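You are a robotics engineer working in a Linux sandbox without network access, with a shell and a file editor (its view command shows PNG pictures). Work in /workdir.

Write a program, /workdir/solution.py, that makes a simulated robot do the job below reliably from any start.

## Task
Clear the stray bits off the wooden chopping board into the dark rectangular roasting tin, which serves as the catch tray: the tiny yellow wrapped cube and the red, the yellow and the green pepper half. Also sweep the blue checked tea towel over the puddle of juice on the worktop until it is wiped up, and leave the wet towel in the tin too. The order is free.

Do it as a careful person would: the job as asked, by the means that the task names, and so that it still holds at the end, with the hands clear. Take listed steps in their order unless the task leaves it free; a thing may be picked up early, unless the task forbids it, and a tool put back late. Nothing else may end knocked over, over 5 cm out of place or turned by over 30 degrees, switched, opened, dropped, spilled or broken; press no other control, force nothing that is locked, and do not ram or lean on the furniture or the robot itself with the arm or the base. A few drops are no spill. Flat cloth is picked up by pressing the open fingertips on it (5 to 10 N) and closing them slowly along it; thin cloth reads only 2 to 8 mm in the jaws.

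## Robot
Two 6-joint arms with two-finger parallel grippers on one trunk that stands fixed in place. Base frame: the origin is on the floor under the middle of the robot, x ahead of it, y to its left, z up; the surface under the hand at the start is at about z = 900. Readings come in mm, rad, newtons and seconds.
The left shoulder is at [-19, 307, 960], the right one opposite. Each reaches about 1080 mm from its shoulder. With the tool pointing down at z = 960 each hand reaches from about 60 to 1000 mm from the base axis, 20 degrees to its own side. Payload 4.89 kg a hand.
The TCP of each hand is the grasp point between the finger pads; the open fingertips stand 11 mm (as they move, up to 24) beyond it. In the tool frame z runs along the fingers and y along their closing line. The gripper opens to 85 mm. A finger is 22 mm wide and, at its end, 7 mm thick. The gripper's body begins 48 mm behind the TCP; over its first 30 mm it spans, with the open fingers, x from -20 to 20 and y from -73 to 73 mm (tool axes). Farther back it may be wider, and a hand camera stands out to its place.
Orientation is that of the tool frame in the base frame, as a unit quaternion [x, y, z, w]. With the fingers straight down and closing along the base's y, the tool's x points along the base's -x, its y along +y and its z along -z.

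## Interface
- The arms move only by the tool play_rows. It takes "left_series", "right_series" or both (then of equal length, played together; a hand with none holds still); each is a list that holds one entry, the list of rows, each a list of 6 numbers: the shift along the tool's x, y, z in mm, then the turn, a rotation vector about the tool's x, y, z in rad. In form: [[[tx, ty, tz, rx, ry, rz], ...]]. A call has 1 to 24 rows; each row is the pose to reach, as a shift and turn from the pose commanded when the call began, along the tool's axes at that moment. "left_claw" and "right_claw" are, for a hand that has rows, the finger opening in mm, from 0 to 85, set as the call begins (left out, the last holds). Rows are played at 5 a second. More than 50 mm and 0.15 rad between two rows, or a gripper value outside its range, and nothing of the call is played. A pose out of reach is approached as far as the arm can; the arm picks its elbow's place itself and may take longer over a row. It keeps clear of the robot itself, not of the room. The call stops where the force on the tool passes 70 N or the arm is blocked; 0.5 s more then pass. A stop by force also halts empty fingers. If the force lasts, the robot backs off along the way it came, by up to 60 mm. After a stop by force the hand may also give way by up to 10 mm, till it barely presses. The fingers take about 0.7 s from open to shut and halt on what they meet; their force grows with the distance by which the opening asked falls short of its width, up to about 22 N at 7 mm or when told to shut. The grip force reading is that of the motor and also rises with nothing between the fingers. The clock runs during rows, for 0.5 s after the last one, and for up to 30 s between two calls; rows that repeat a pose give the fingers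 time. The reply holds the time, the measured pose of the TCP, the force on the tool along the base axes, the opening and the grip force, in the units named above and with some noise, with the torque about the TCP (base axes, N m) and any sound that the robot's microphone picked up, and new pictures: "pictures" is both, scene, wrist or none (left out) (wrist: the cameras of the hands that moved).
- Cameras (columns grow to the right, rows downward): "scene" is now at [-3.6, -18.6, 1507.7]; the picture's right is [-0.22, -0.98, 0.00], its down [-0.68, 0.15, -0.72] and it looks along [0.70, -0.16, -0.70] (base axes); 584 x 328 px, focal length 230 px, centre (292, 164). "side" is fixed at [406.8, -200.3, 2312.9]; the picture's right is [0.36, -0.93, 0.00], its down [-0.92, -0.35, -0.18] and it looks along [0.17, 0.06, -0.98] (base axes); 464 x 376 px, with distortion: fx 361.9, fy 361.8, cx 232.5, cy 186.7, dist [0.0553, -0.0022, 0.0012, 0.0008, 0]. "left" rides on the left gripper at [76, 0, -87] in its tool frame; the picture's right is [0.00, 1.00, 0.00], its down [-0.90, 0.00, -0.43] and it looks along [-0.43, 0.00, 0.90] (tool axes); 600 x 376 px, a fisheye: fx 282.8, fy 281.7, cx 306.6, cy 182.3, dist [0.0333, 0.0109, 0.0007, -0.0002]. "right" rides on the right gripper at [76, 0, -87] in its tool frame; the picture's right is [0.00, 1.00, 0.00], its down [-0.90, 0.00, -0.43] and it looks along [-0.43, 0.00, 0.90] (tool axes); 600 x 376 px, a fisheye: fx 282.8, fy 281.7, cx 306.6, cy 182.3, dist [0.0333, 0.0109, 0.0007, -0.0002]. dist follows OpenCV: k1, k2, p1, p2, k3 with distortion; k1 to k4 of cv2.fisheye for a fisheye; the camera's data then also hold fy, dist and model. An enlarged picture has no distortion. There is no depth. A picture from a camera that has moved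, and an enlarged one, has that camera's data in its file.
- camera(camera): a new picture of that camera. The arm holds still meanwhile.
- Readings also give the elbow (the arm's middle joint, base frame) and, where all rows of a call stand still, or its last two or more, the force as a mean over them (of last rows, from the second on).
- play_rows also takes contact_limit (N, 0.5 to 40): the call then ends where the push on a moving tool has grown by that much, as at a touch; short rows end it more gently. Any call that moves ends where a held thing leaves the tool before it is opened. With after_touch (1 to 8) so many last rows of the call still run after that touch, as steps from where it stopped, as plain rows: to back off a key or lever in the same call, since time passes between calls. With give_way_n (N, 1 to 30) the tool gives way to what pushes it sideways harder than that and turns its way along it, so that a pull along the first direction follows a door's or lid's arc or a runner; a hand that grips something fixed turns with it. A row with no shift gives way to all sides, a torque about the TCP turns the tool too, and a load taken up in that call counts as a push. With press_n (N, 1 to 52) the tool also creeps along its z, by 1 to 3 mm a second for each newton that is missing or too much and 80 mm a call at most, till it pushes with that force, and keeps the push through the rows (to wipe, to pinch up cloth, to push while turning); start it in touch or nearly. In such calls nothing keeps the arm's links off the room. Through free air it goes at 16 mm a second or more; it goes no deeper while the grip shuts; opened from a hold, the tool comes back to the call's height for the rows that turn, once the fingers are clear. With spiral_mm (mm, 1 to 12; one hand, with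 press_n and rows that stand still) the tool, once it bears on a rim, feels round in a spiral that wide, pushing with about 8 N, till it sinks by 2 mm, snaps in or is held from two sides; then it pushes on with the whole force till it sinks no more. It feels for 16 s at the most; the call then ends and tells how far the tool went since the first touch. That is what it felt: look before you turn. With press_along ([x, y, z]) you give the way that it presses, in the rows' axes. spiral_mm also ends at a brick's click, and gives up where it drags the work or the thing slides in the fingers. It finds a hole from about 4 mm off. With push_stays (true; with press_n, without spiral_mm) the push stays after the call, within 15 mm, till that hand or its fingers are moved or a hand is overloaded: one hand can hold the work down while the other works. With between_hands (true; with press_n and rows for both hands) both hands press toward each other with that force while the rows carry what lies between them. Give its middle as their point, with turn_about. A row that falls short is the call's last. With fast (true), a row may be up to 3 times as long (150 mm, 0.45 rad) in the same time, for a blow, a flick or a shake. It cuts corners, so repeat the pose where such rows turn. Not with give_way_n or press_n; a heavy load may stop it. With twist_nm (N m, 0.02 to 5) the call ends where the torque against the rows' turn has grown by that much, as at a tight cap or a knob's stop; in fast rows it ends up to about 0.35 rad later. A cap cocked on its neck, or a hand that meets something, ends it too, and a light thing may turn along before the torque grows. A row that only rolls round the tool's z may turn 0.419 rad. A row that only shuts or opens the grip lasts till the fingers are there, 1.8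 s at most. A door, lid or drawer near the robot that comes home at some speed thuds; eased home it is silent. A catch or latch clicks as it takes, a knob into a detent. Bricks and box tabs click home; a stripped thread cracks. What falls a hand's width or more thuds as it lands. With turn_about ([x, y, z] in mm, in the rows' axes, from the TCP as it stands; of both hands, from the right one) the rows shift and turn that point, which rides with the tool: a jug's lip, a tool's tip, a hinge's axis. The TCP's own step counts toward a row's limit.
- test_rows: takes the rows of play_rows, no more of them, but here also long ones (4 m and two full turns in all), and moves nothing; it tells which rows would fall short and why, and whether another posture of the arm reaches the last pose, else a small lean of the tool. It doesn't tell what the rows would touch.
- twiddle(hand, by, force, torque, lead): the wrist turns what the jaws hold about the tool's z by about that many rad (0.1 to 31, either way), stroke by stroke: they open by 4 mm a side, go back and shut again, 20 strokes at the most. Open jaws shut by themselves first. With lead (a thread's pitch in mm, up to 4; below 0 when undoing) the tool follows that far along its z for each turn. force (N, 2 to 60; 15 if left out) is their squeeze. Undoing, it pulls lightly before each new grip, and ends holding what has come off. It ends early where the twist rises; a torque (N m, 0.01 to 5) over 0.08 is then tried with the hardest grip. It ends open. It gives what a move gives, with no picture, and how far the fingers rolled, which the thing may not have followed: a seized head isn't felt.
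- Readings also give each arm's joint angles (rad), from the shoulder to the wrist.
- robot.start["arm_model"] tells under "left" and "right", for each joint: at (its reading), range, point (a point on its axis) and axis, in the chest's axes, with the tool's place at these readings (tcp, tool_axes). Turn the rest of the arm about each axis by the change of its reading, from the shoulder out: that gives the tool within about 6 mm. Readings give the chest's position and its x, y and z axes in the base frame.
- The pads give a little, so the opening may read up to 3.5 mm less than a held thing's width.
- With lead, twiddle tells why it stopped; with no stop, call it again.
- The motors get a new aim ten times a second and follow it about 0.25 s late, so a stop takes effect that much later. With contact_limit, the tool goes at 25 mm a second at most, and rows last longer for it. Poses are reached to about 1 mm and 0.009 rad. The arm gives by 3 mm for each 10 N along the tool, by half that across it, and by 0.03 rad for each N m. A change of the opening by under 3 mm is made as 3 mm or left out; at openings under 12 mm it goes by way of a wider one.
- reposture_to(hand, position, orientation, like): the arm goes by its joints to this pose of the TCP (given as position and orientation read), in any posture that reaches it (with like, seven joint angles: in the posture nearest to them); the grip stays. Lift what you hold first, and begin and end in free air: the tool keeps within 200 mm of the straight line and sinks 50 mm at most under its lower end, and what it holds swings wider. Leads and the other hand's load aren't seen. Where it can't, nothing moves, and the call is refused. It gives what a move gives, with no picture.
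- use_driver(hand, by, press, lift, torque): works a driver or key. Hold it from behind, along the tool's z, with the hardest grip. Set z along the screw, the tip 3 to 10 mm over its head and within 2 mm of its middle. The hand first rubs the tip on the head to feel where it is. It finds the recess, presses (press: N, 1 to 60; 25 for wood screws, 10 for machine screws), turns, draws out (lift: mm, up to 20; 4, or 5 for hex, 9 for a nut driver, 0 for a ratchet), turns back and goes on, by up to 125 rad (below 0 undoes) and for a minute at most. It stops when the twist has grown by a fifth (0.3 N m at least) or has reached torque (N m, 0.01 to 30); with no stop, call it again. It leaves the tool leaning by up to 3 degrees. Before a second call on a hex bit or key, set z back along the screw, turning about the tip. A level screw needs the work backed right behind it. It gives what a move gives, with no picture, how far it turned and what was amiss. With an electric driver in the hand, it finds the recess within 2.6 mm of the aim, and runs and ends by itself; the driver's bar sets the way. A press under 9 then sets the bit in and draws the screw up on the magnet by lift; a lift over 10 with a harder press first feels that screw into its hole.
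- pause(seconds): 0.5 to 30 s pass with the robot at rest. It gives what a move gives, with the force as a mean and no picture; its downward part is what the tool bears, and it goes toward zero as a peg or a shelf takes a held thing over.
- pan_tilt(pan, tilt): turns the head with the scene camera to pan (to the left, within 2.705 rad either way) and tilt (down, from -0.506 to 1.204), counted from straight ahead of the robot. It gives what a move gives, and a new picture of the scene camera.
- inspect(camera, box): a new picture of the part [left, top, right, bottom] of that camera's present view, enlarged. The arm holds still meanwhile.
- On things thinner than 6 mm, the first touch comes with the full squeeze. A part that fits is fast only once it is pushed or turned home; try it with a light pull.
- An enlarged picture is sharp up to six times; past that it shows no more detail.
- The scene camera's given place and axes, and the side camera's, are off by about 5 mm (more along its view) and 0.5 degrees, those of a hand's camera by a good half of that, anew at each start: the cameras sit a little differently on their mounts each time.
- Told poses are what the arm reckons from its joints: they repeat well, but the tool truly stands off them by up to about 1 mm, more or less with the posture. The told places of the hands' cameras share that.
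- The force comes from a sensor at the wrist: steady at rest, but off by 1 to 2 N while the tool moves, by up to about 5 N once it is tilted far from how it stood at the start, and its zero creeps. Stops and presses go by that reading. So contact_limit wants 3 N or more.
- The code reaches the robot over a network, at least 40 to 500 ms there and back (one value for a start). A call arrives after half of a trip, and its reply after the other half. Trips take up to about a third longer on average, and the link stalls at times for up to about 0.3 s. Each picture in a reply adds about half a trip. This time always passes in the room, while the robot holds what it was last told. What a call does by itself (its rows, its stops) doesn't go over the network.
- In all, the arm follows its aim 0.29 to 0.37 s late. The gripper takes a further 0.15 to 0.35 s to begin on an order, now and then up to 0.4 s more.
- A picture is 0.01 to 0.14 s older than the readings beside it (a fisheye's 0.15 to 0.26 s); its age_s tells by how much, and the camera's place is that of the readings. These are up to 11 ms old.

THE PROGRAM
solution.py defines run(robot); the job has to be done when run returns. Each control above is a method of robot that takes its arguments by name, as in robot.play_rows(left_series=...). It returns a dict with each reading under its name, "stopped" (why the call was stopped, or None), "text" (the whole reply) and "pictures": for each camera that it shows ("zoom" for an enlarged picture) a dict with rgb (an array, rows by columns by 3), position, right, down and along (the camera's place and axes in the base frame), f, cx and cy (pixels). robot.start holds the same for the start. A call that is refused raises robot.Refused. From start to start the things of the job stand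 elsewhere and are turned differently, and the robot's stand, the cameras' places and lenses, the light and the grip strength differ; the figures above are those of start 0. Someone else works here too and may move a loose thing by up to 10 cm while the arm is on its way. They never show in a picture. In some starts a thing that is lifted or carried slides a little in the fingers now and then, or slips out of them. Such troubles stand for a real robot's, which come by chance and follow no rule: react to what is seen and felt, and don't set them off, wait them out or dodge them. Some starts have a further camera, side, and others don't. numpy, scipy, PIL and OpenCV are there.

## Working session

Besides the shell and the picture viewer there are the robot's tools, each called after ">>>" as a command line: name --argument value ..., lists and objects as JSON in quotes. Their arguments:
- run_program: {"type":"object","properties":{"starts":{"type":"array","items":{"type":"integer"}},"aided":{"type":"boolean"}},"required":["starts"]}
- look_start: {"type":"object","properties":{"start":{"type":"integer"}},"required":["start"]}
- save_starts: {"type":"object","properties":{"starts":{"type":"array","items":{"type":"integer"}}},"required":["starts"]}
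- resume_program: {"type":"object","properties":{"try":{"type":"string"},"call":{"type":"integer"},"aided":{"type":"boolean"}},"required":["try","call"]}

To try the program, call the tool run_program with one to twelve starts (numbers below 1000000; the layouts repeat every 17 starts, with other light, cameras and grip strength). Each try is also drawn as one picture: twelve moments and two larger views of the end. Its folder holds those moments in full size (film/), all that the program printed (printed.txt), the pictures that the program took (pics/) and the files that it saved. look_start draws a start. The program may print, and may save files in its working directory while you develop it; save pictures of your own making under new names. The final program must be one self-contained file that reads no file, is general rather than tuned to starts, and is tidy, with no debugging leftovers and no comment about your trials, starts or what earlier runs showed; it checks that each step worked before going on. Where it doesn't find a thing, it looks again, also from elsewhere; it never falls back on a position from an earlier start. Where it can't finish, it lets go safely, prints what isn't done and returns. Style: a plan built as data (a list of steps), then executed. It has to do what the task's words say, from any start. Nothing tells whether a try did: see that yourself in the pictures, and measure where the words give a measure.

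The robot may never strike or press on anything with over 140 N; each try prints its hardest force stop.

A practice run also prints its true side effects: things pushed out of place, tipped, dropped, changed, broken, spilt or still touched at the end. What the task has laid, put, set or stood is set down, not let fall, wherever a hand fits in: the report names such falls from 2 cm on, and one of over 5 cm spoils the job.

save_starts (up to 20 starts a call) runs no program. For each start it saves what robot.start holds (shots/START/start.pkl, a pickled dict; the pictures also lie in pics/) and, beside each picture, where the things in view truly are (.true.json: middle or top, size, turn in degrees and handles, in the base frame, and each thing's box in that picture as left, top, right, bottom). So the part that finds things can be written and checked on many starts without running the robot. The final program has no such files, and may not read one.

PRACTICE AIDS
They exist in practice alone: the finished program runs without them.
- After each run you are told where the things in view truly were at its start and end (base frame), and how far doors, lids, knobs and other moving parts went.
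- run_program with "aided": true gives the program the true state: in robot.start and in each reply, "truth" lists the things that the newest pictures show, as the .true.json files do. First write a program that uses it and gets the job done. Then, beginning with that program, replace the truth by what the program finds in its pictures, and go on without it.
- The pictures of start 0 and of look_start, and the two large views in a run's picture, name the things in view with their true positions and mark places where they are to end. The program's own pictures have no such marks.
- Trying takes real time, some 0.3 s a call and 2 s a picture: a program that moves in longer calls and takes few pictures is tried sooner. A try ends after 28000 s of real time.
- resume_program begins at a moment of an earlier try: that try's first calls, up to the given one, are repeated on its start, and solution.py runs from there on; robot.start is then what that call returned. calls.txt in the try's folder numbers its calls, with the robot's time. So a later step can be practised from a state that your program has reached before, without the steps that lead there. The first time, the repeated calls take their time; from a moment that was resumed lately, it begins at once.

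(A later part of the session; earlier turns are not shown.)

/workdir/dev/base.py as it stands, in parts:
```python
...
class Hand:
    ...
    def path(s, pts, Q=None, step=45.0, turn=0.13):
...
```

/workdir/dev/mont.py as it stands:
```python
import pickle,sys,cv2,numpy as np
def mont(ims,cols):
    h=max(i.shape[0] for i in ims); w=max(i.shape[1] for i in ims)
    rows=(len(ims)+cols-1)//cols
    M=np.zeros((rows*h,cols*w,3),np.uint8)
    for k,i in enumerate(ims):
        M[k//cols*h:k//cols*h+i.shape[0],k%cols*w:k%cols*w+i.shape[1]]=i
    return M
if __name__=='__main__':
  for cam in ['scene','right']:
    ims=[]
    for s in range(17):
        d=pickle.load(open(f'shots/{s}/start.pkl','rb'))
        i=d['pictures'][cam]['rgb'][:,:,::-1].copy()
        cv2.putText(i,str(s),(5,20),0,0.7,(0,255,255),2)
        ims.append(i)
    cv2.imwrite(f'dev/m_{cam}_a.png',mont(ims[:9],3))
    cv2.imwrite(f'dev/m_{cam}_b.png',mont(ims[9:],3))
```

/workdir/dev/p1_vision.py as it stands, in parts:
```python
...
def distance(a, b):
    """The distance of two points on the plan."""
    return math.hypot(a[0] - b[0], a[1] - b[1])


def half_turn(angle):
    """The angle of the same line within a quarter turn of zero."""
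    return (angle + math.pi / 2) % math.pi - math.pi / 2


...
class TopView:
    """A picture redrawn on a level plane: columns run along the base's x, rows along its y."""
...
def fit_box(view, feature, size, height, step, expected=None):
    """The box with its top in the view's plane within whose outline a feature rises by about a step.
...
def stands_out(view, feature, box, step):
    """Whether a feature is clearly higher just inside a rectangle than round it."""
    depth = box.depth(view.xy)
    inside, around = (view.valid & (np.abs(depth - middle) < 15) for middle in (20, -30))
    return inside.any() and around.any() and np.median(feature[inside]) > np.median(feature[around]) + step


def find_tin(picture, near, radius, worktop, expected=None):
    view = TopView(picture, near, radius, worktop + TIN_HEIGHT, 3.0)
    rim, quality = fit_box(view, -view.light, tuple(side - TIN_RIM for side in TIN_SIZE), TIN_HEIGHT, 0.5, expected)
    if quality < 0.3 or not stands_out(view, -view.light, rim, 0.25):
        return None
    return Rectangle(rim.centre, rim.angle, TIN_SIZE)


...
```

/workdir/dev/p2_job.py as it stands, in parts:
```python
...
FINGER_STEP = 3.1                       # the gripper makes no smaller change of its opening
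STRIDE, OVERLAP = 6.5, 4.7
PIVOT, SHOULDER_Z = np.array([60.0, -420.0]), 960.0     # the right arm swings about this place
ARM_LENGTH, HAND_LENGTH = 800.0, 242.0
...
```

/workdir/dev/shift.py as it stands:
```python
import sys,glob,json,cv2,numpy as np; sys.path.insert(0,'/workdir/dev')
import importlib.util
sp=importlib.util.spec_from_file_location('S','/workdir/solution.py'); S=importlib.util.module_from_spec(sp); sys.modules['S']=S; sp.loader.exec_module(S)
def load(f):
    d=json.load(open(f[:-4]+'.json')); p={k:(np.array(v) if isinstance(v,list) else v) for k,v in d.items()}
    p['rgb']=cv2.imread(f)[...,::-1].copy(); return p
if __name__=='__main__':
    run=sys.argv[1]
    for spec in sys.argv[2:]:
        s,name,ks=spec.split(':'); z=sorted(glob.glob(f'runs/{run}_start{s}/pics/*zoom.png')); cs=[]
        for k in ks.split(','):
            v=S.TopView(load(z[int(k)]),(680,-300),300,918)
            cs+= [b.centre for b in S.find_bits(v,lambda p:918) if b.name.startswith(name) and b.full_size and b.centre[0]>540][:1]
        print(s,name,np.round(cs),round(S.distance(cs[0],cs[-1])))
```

View /workdir/runs/046_start115/film.png

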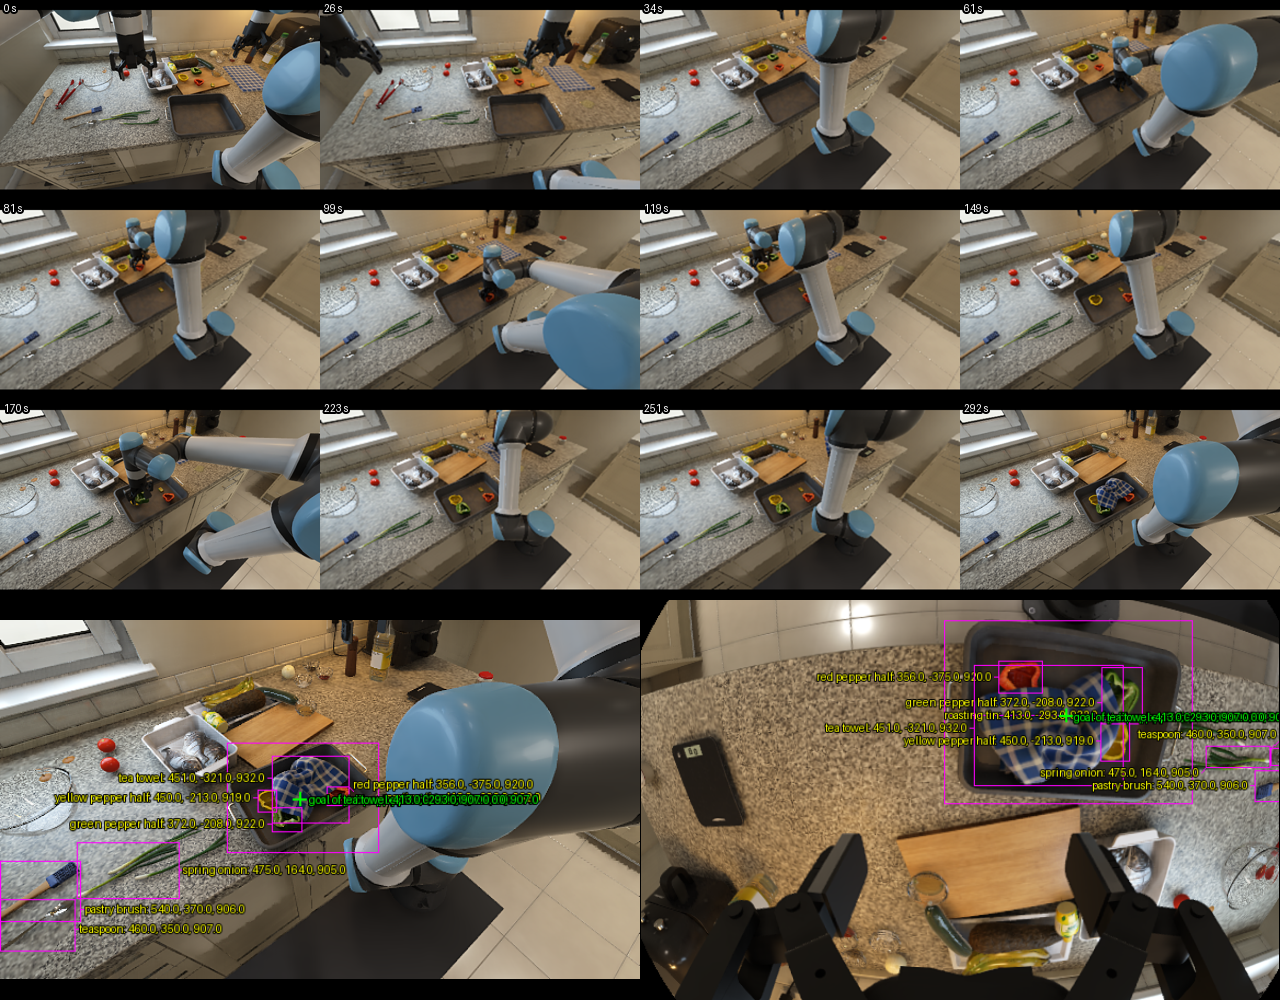

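```bash
cd /workdir && grep -A1 "camera': 'scene'\|pan_tilt" runs/046_start115/trace.txt | grep -v "^--" | paste - - | cut -c1-130; grep -c . /dev/null; for s in 104 105 106 107 108 109 110 111 112 113 114; do echo -n "$s: "; grep -A1 "camera': 'scene'" runs/046_start$s/trace.txt | grep -o "\[[0-9. ,-]*\]" | tr -d ' ' | sed 's/\.0//g' | tr '\n' ' '; echo; done; cat dev/headchk.py; ls runs/046_start115/pics/*scene.png
```

```text
14 pan_tilt {'pan': -0.6293753275010404, 'tilt': 0.8757471179421088}	15 camera {'camera': 'scene'}
   # find_tin -> Rect([410.0, -292.0], 92) 	30 camera {'camera': 'scene'}
   # find_tin -> None 	48 camera {'camera': 'scene'}
   # find_tin -> None 	66 camera {'camera': 'scene'}
   # find_tin -> None 	83 camera {'camera': 'scene'}
   # find_tin -> Rect([409.0, -292.0], 92) 	107 camera {'camera': 'scene'}
   # find_tin -> Rect([413.0, -302.0], 99) 	120 camera {'camera': 'scene'}
   # find_tin -> Rect([454.0, -313.0], 86) 	122 camera {'camera': 'scene'}
   # find_tin -> Rect([454.0, -315.0], 86) 	
0
104: [385,-208] [385,-207] [385,-206] [384,-208] [385,-208] [385,-208] [385,-208] 
105: [383,-256] [383,-255] [383,-256] [383,-256] [382,-256] [384,-257] [383,-256] 
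106: [380,-253] [380,-253] [380,-254] [379,-253] [380,-254] [380,-254] [381,-254] 
107: [382,-263] [381,-262] [381,-263] [381,-262] [380,-263] [381,-263] [380,-263] 
108: [392,-263] [391,-262] [391,-263] [391,-262] [390,-263] [392,-263] [390,-262] 
109: [378,-255] [379,-254] [378,-255] [378,-255] [376,-255] [378,-256] [378,-255] 
110: [434,-359] [434,-359] [435,-358] [434,-360] [434,-358] [434,-358] [434,-358] 
111: [381,-258] [381,-258] [381,-257] [380,-259] [379,-258] [382,-258] [380,-258] 
112: [363,-297] [363,-295] [363,-282] [367,-302] [366,-290] [362,-307] [368,-290] 
113: [368,-228] [369,-227] [367,-228] [366,-228] [369,-228] [368,-228] [370,-229] 
114: [376,-247] [376,-247] [375,-248] [376,-247] [376,-247] [376,-247] [376,-247] 
import sys,glob,cv2,numpy as np,math; sys.path.insert(0,'/workdir/dev')
from shift import S,load
from mont import mont
r=sys.argv[1]; c=np.array(eval(sys.argv[2]),float); ims=[]
near=c.copy()
for f in sorted(glob.glob(r+'/pics/*scene.png'))[1:]:
    p=load(f)
    for nr in (c,near):
        v=S.TopView(p,nr,330,965,3.0)
        rim,q=S.fit_box(v,-v.light,tuple(s-8 for s in S.TIN_SIZE),65,0.5)
        print(f[-13:],np.round(rim.centre-c,1),round(math.degrees(rim.angle),1),round(q,2),end='  |  ')
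    print(); near=rim.centre
    im=cv2.resize(v.rgb[...,::-1].astype(np.uint8),None,fx=1.7,fy=1.7)
    pts=(rim.to_base(np.array([[1,1],[1,-1],[-1,-1],[-1,1]])*np.array(rim.size)/2)-v.origin)/3*1.7
    cv2.polylines(im,[pts.astype(np.int32)],True,(0,255,255),1); cv2.putText(im,f[-13:-10],(4,16),0,0.6,(0,255,255),2); ims.append(im)
cv2.imwrite('dev/v.png',mont(ims[-10:],5))
runs/046_start115/pics/000_scene.png
runs/046_start115/pics/018_scene.png
runs/046_start115/pics/019_scene.png
runs/046_start115/pics/037_scene.png
runs/046_start115/pics/061_scene.png
runs/046_start115/pics/084_scene.png
runs/046_start115/pics/105_scene.png
runs/046_start115/pics/133_scene.png
runs/046_start115/pics/148_scene.png
runs/046_start115/pics/150_scene.png
```

```bash
cd /workdir && grep -m3 "find_tin" runs/046_start115/trace.txt; python dev/headchk.py runs/046_start115 "(413,-293)"
```

```text
   # find_tin -> Rect([403.0, -293.0], 87) 
   # find_tin -> Rect([407.0, -296.0], 86) 
   # find_tin -> Rect([410.0, -292.0], 92) 
018_scene.png [ 2.6 -7.9] 98.0 0.42  |  018_scene.png [ 2.6 -7.9] 98.0 0.42  |  
019_scene.png [ 2.6 -8. ] 98.0 0.42  |  019_scene.png [-15.8 -17.2] 85.8 0.42  |  
037_scene.png [-54.1  23.5] 176.7 0.37  |  037_scene.png [-54.2  23.9] 176.6 0.37  |  
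061_scene.png [-16.2 -14.4] 85.3 0.37  |  061_scene.png [-16.  -14.4] 85.4 0.37  |  
084_scene.png [-12.5 -16.6] 84.3 0.36  |  084_scene.png [27.6 18.7] 176.9 0.3  |  
105_scene.png [ -2.7 -18.1] 91.0 0.39  |  105_scene.png [ -2.5 -18. ] 90.8 0.39  |  
133_scene.png [ 1.4 -8.6] 98.6 0.39  |  133_scene.png [ 1.7 -8.3] 98.5 0.39  |  
148_scene.png [ 41.2 -20.4] 86.5 0.39  |  148_scene.png [ 41.4 -20.8] 86.4 0.39  |  
150_scene.png [-4.2  2.5] 92.0 0.37  |  150_scene.png [ 41.5 -21.7] 86.6 0.39  |  
```

View /workdir/dev/v.png

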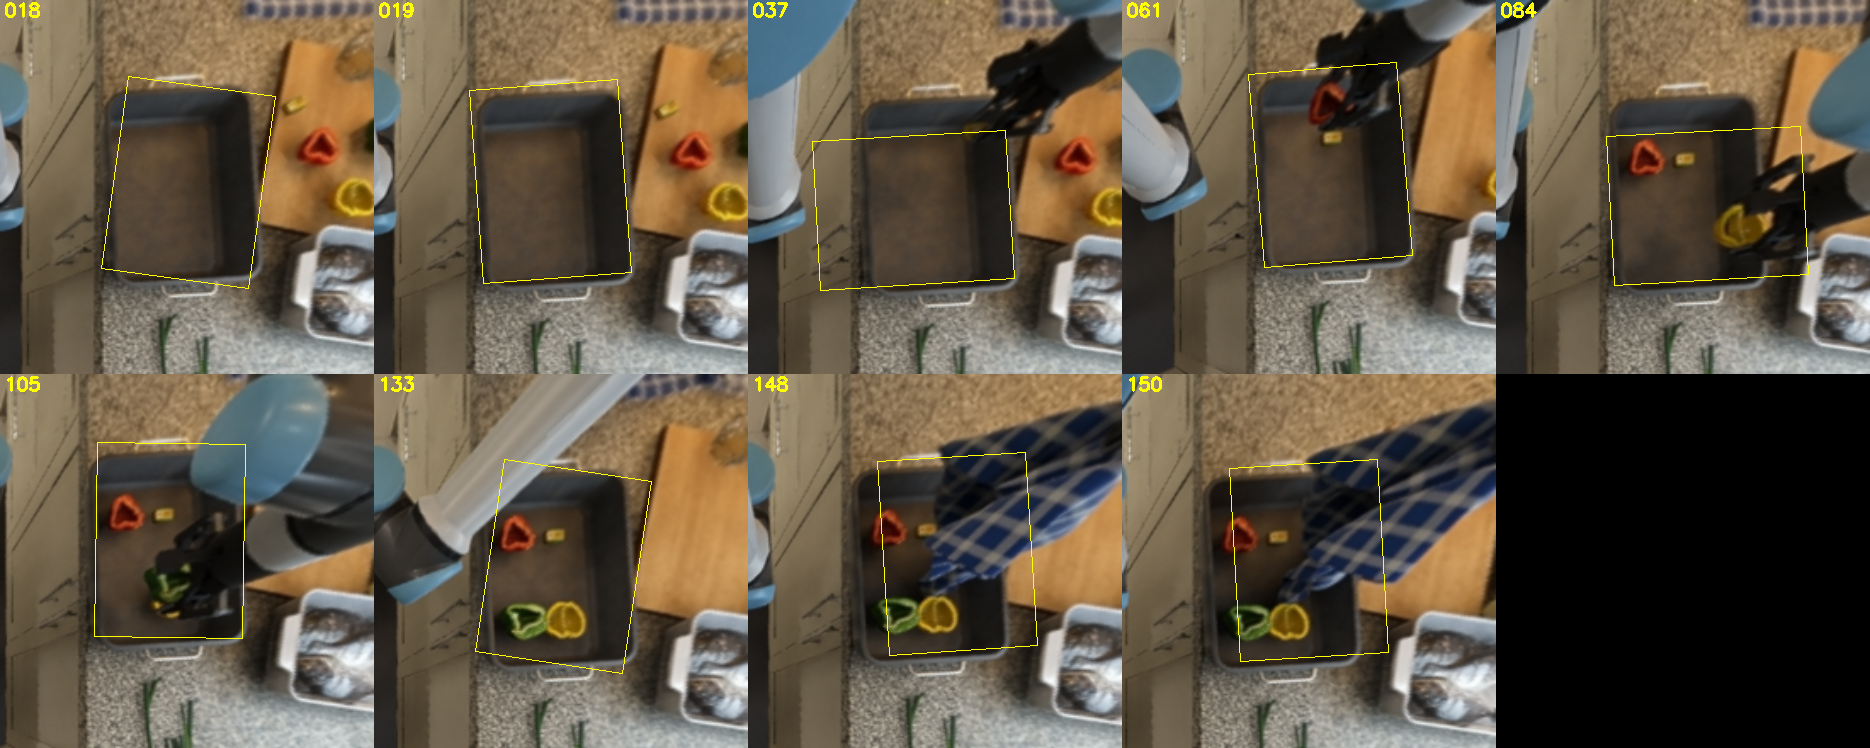

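```bash
cd /workdir && cat dev/headjit3.py; cat dev/shift.py | head -20; nproc; ls runs/{025,026,028,046}_*/pics/*scene.png | wc -l
```

```text
import sys,glob,cv2,numpy as np,math; sys.path.insert(0,'/workdir/dev')
from shift import S,load
r='runs/026_start80'; c=np.array([390.,-250])
for n in ('158','160','162','164','166','168','170'):
    p=load(f'{r}/pics/{n}_scene.png'); out=[]
    for w in (901.5,902.2):
      for near in ((384,-254),(384,-255),(385,-254.5),(383,-253.5)):
        t=S.find_tin(p,np.array(near,float),330,w)
        out.append('(%d,%d %d°)'%(*np.round(t.centre-c),round(math.degrees(t.angle))) if t else 'None')
    print(n,*out,flush=True)
import sys,glob,json,cv2,numpy as np; sys.path.insert(0,'/workdir/dev')
import importlib.util
sp=importlib.util.spec_from_file_location('S','/workdir/solution.py'); S=importlib.util.module_from_spec(sp); sys.modules['S']=S; sp.loader.exec_module(S)
def load(f):
    d=json.load(open(f[:-4]+'.json')); p={k:(np.array(v) if isinstance(v,list) else v) for k,v in d.items()}
    p['rgb']=cv2.imread(f)[...,::-1].copy(); return p
if __name__=='__main__':
    run=sys.argv[1]
    for spec in sys.argv[2:]:
        s,name,ks=spec.split(':'); z=sorted(glob.glob(f'runs/{run}_start{s}/pics/*zoom.png')); cs=[]
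        for k in ks.split(','):
            v=S.TopView(load(z[int(k)]),(680,-300),300,918)
            cs+= [b.centre for b in S.find_bits(v,lambda p:918) if b.name.startswith(name) and b.full_size and b.centre[0]>540][:1]
        print(s,name,np.round(cs),round(S.distance(cs[0],cs[-1])))
2
440
```

```bash
cd /workdir && cat > dev/head4.py <<'E'
import sys,glob,json,cv2,numpy as np,math; sys.path.insert(0,'/workdir/dev')
cv2.setNumThreads(1)
from shift import S,load
from multiprocessing import Pool
def truth(s):
    for f in sorted(glob.glob(f'shots/{s%17}/**/*.true.json',recursive=True)):
        d=json.load(open(f)); d=d if isinstance(d,list) else next(v for v in d.values() if isinstance(v,list))
        for t in d:
            if 'roasting' in json.dumps(t)[:80]: return t
def job(r):
    s=int(r.split('start')[1]); t=truth(s); c=np.array(t['middle'][:2],float)
    fs=sorted(glob.glob(r+'/pics/*scene.png'))[2:]; out=[]
    for h in HS:
        base=None; dev=[]
        for f in fs[:8]:
            v=S.TopView(load(f),c,330,965,3.0)
            rim,q=S.fit_box(v,-v.light,tuple(x-8 for x in S.TIN_SIZE),h,0.5,base)
            if base is None: base=rim; q0=q
            else: dev.append((S.distance(rim.centre,base.centre),abs(S.half_turn(rim.angle-base.angle))))
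        dev=np.array(dev)
        out.append(f"h{h}: e{np.round(base.centre-c).astype(int)} a{math.degrees(base.angle):.0f} q{q0:.2f} max {dev[:,0].max():.0f}/{math.degrees(dev[:,1].max()):.0f}")
    return f"{s:3d} L{s%17:2d} "+' | '.join(out)
HS=eval(sys.argv[1])
if __name__=='__main__':
    rs=[r for a in sys.argv[2:] for r in sorted(glob.glob(f'runs/{a}*'))]
    with Pool(2) as p:
        for l in p.imap(job,rs): print(l,flush=True)
E
ls shots/13 shots/13/* | head -20; python - <<'E'
import json,glob
f=sorted(glob.glob('/workdir/shots/13/**/*.true.json',recursive=True)); print(f); print(open(f[0]).read()[:400])
E
time python dev/head4.py "(65,35,0)" 046_start115 046_start112 046_start104
```

```text
shots/13/start.pkl

shots/13:
pics
start.pkl

shots/13/pics:
000_left.json
000_left.png
000_left.true.json
000_right.json
000_right.png
000_right.true.json
000_scene.json
000_scene.png
000_scene.true.json
000_side.json
000_side.png
000_side.true.json
['/workdir/shots/13/pics/000_left.true.json', '/workdir/shots/13/pics/000_right.true.json', '/workdir/shots/13/pics/000_scene.true.json', '/workdir/shots/13/pics/000_side.true.json']
{"time_s": 0.0, "things": [{"name": "green pepper half", "centre": [817.0, -395.0, 936.0], "size": [89.0, 70.0, 36.0], "yaw": -148.0, "tilt": 0, "foot_top_z": [918.0, 954.0]}, {"name": "roasting tin", "centre": [413.0, -293.0, 932.0], "size": [400.0, 270.0, 65.0], "yaw": 87.0, "tilt": 0, "foot_top_z": [900.0, 965.0], "handles": [[401.0, -490.0, 962.0], [425.0, -96.0, 962.0]], "box": [11, 23, 235, multiprocessing.pool.RemoteTraceback: 
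"""
Traceback (most recent call last):
  File "/workdir/dev/head4.py", line 11, in job
    s=int(r.split('start')[1]); t=truth(s); c=np.array(t['middle'][:2],float)
                                                       ~^^^^^^^^^^
KeyError: 'middle'
"""

The above exception was the direct cause of the following exception:

Traceback (most recent call last):
  File "/workdir/dev/head4.py", line 27, in <module>
    for l in p.imap(job,rs): print(l,flush=True)
             ~~~~~~^^^^^^^^
KeyError: 'middle'

real	0m0.649s
user	0m0.774s
sys	0m0.077s
```

```bash
cd /workdir && sed -i "s/t\['middle'\]/t['centre']/" dev/head4.py && time python dev/head4.py "(65,35,0)" 046 028
```

```text
104 L 2 h65: e[-4 -6] a90 q0.68 max 2/0 | h35: e[-5 -6] a90 q0.56 max 2/0 | h0: e[-36  -7] a89 q0.42 max 6/2
105 L 3 h65: e[-7 -6] a90 q0.67 max 1/0 | h35: e[-8 -6] a90 q0.58 max 10/3 | h0: e[-8 -3] a90 q0.45 max 44/2
106 L 4 h65: e[-9 -4] a89 q0.67 max 1/1 | h35: e[-11  -3] a90 q0.56 max 9/3 | h0: e[-10  -3] a90 q0.46 max 15/0
107 L 5 h65: e[ -8 -12] a90 q0.72 max 2/1 | h35: e[ -8 -12] a90 q0.59 max 0/0 | h0: e[-9 -9] a90 q0.41 max 45/2
108 L 6 h65: e[  2 -13] a89 q0.70 max 2/1 | h35: e[  1 -12] a90 q0.58 max 3/0 | h0: e[  1 -10] a90 q0.42 max 32/1
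109 L 7 h65: e[-11  -6] a90 q0.69 max 2/1 | h35: e[-11  -6] a90 q0.56 max 14/1 | h0: e[-40  -3] a90 q0.43 max 1/0
110 L 8 h65: e[-2 -9] a90 q0.62 max 3/1 | h35: e[-3 -5] a91 q0.45 max 34/1 | h0: e[-5  2] a91 q0.36 max 32/3
111 L 9 h65: e[-8 -9] a90 q0.69 max 2/1 | h35: e[-8 -9] a90 q0.54 max 3/0 | h0: e[-40  -6] a90 q0.43 max 41/2
112 L10 h65: e[ -5 -15] a91 q0.51 max 7/3 | h35: e[-11  -8] a90 q0.60 max 4/2 | h0: e[-5 -5] a91 q0.56 max 1/0
113 L11 h65: e[-6  1] a94 q0.60 max 2/1 | h35: e[-7  3] a94 q0.61 max 2/1 | h0: e[-8  5] a94 q0.47 max 28/3
114 L12 h65: e[-15   3] a89 q0.66 max 2/1 | h35: e[-17   4] a90 q0.56 max 8/3 | h0: e[-16   6] a90 q0.44 max 15/0
115 L13 h65: e[ 3 -8] a98 q0.42 max 12/6 | h35: e[-16 -11] a88 q0.55 max 3/1 | h0: e[-15  -7] a87 q0.56 max 1/0
100 L15 h65: e[ 0 -6] a90 q0.68 max 1/0 | h35: e[-2 -6] a90 q0.57 max 2/0 | h0: e[-31  -3] a90 q0.44 max 7/3
101 L16 h65: e[1 0] a90 q0.70 max 0/0 | h35: e[-2  1] a90 q0.48 max 13/0 | h0: e[-36   3] a90 q0.44 max 2/0
102 L 0 h65: e[-8 -7] a89 q0.66 max 3/1 | h35: e[-8 -6] a90 q0.50 max 4/1 | h0: e[-40  -3] a90 q0.41 max 41/2
103 L 1 h65: e[-11  -9] a89 q0.71 max 1/0 | h35: e[-12  -8] a89 q0.58 max 1/0 | h0: e[-12  -7] a89 q0.45 max 44/1
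 92 L 7 h65: e[-12  -5] a90 q0.68 max 1/0 | h35: e[-11  -3] a90 q0.56 max 11/2 | h0: e[-13  -3] a90 q0.46 max 28/1
 93 L 8 h65: e[ -5 -29] a90 q0.58 max 3/0 | h35: e[ -6 -18] a91 q0.47 max 12/2 | h0: e[ -9 -12] a91 q0.48 max 1/1
 94 L 9 h65: e[-7 -5] a90 q0.65 max 2/1 | h35: e[-9 -5] a91 q0.56 max 4/1 | h0: e[-36  -3] a90 q0.44 max 7/3
 95 L10 h65: e[-2 -6] a90 q0.63 max 3/1 | h35: e[-4 -5] a90 q0.63 max 8/2 | h0: e[-4 -3] a90 q0.55 max 1/1
 96 L11 h65: e[-6 -7] a95 q0.62 max 4/1 | h35: e[-7 -6] a94 q0.65 max 4/2 | h0: e[-7 -3] a95 q0.46 max 15/5
 97 L12 h65: e[ 1 -9] a89 q0.67 max 1/1 | h35: e[ 0 -9] a89 q0.54 max 2/1 | h0: e[ 0 -7] a89 q0.42 max 46/1
 98 L13 h65: e[-11  -4] a86 q0.55 max 8/4 | h35: e[-13  -3] a86 q0.66 max 1/1 | h0: e[-14  -1] a87 q0.61 max 1/0
 99 L14 h65: e[ -1 -11] a90 q0.70 max 2/1 | h35: e[-2 -9] a90 q0.58 max 0/0 | h0: e[-34  -7] a89 q0.43 max 2/2
real	2m1.902s
user	3m55.964s
sys	0m0.791s
```

```bash
cd /workdir && cat > dev/head5.py <<'E'
import sys,glob,json,cv2,numpy as np,math; sys.path.insert(0,'/workdir/dev')
cv2.setNumThreads(1)
from shift import S,load
from multiprocessing import Pool
def truth(s):
    for f in sorted(glob.glob(f'shots/{s%17}/pics/*.true.json')):
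        for t in json.load(open(f))['things']:
            if 'roasting' in t['name']: return t
def job(r):
    s=int(r.split('start')[1]); t=truth(s); c=np.array(t['centre'][:2],float); a=math.radians(t['yaw'])
    fs=sorted(glob.glob(r+'/pics/*scene.png'))[2:]; out=[]; base=None
    for f in fs[:9]:
        v=S.TopView(load(f),c,330,966,3.0)
        rim,q=S.fit_box(v,-v.light,tuple(x-8 for x in S.TIN_SIZE),65,0.5)
        base=base or rim
        out.append((q,S.distance(rim.centre,base.centre)>16 or abs(S.half_turn(rim.angle-a))>0.15))
    return s,out
if __name__=='__main__':
    rs=[r for a in sys.argv[1:] for r in sorted(glob.glob(f'runs/{a}*'))]
    good=[];bad=[]
    with Pool(2) as p:
        for s,out in p.imap(job,rs):
            good+=[q for q,b in out if not b]; bad+=[(round(q,2),s) for q,b in out if b]
    print(len(good),'true fits, quality pct',np.percentile(good,[0,2,5,10,25,50,100]).round(2), 'below .45:',np.mean(np.array(good)<.45).round(3),'below .5:',np.mean(np.array(good)<.5).round(3))
    print('false',[(float(q),s) for q,s in sorted(bad)])
E
time python dev/head5.py 025 026 028 046
```

```text
329 true fits, quality pct [0.38 0.43 0.45 0.48 0.53 0.58 0.73] below .45: 0.043 below .5: 0.149
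false [(0.31, 112), (0.36, 112), (0.36, 115), (0.37, 115), (0.37, 115), (0.39, 115), (0.39, 115), (0.39, 115), (0.42, 98), (0.42, 115), (0.48, 81)]
real	1m23.825s
user	2m43.161s
sys	0m0.718s
```

```bash
cd /workdir && python - <<'E'
p='dev/p1_vision.py'; s=open(p).read()
old='''def find_tin(picture, near, radius, worktop, expected=None):
    view'''
new='''def find_tin(picture, near, radius, worktop, expected=None):
    """The tin in a picture; where its place is already known, only a clear sighting counts."""
    view'''
assert old in s; s=s.replace(old,new)
old="    if quality < 0.3 or not stands_out(view, -view.light, rim, 0.25):"
assert old in s; s=s.replace(old,"    if quality < (0.45 if expected else 0.3) or not stands_out(view, -view.light, rim, 0.25):")
open(p,'w').write(s)
p='dev/p2_job.py'; s=open(p).read()
s=s.replace("STRIDE, OVERLAP = 6.5, 4.7\n","STRIDE, OVERLAP = 6.5, 4.7              # of the closing fingers; the last stride ends that far under a width\n")
open(p,'w').write(s)
E
cat dev/p1_vision.py dev/p2_job.py > solution.py && python -m py_compile solution.py && cp solution.py dev/solution_v047.py && diff dev/solution_v046.py solution.py; python -m pyflakes solution.py 2>&1 | head; awk 'length>120' solution.py | wc -l; grep -nE "open\(|pickle|truth|start [0-9]|trial|run [0-9]|debug|TODO" solution.py; grep -n "print(" solution.py
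```

```text
271a272
>     """The tin in a picture; where its place is already known, only a clear sighting counts."""
274c275
<     if quality < 0.3 or not stands_out(view, -view.light, rim, 0.25):
---
>     if quality < (0.45 if expected else 0.3) or not stands_out(view, -view.light, rim, 0.25):
545c546
< STRIDE, OVERLAP = 6.5, 4.7
---
> STRIDE, OVERLAP = 6.5, 4.7              # of the closing fingers; the last stride ends that far under a width
python3.13: No module named pyflakes
0
757:        print(f"The {self.holding} {how}.")
955:                print(f"The fingers met something on the way down to the {bit.name}.")
1008:            print(f"The {self.holding} was stopped above the tin's floor.")
1247:            print(f"Could not {step.title}: {trouble}")
1253:    print("Not done: " + "; ".join(undone) if undone else "The job is done.")
```

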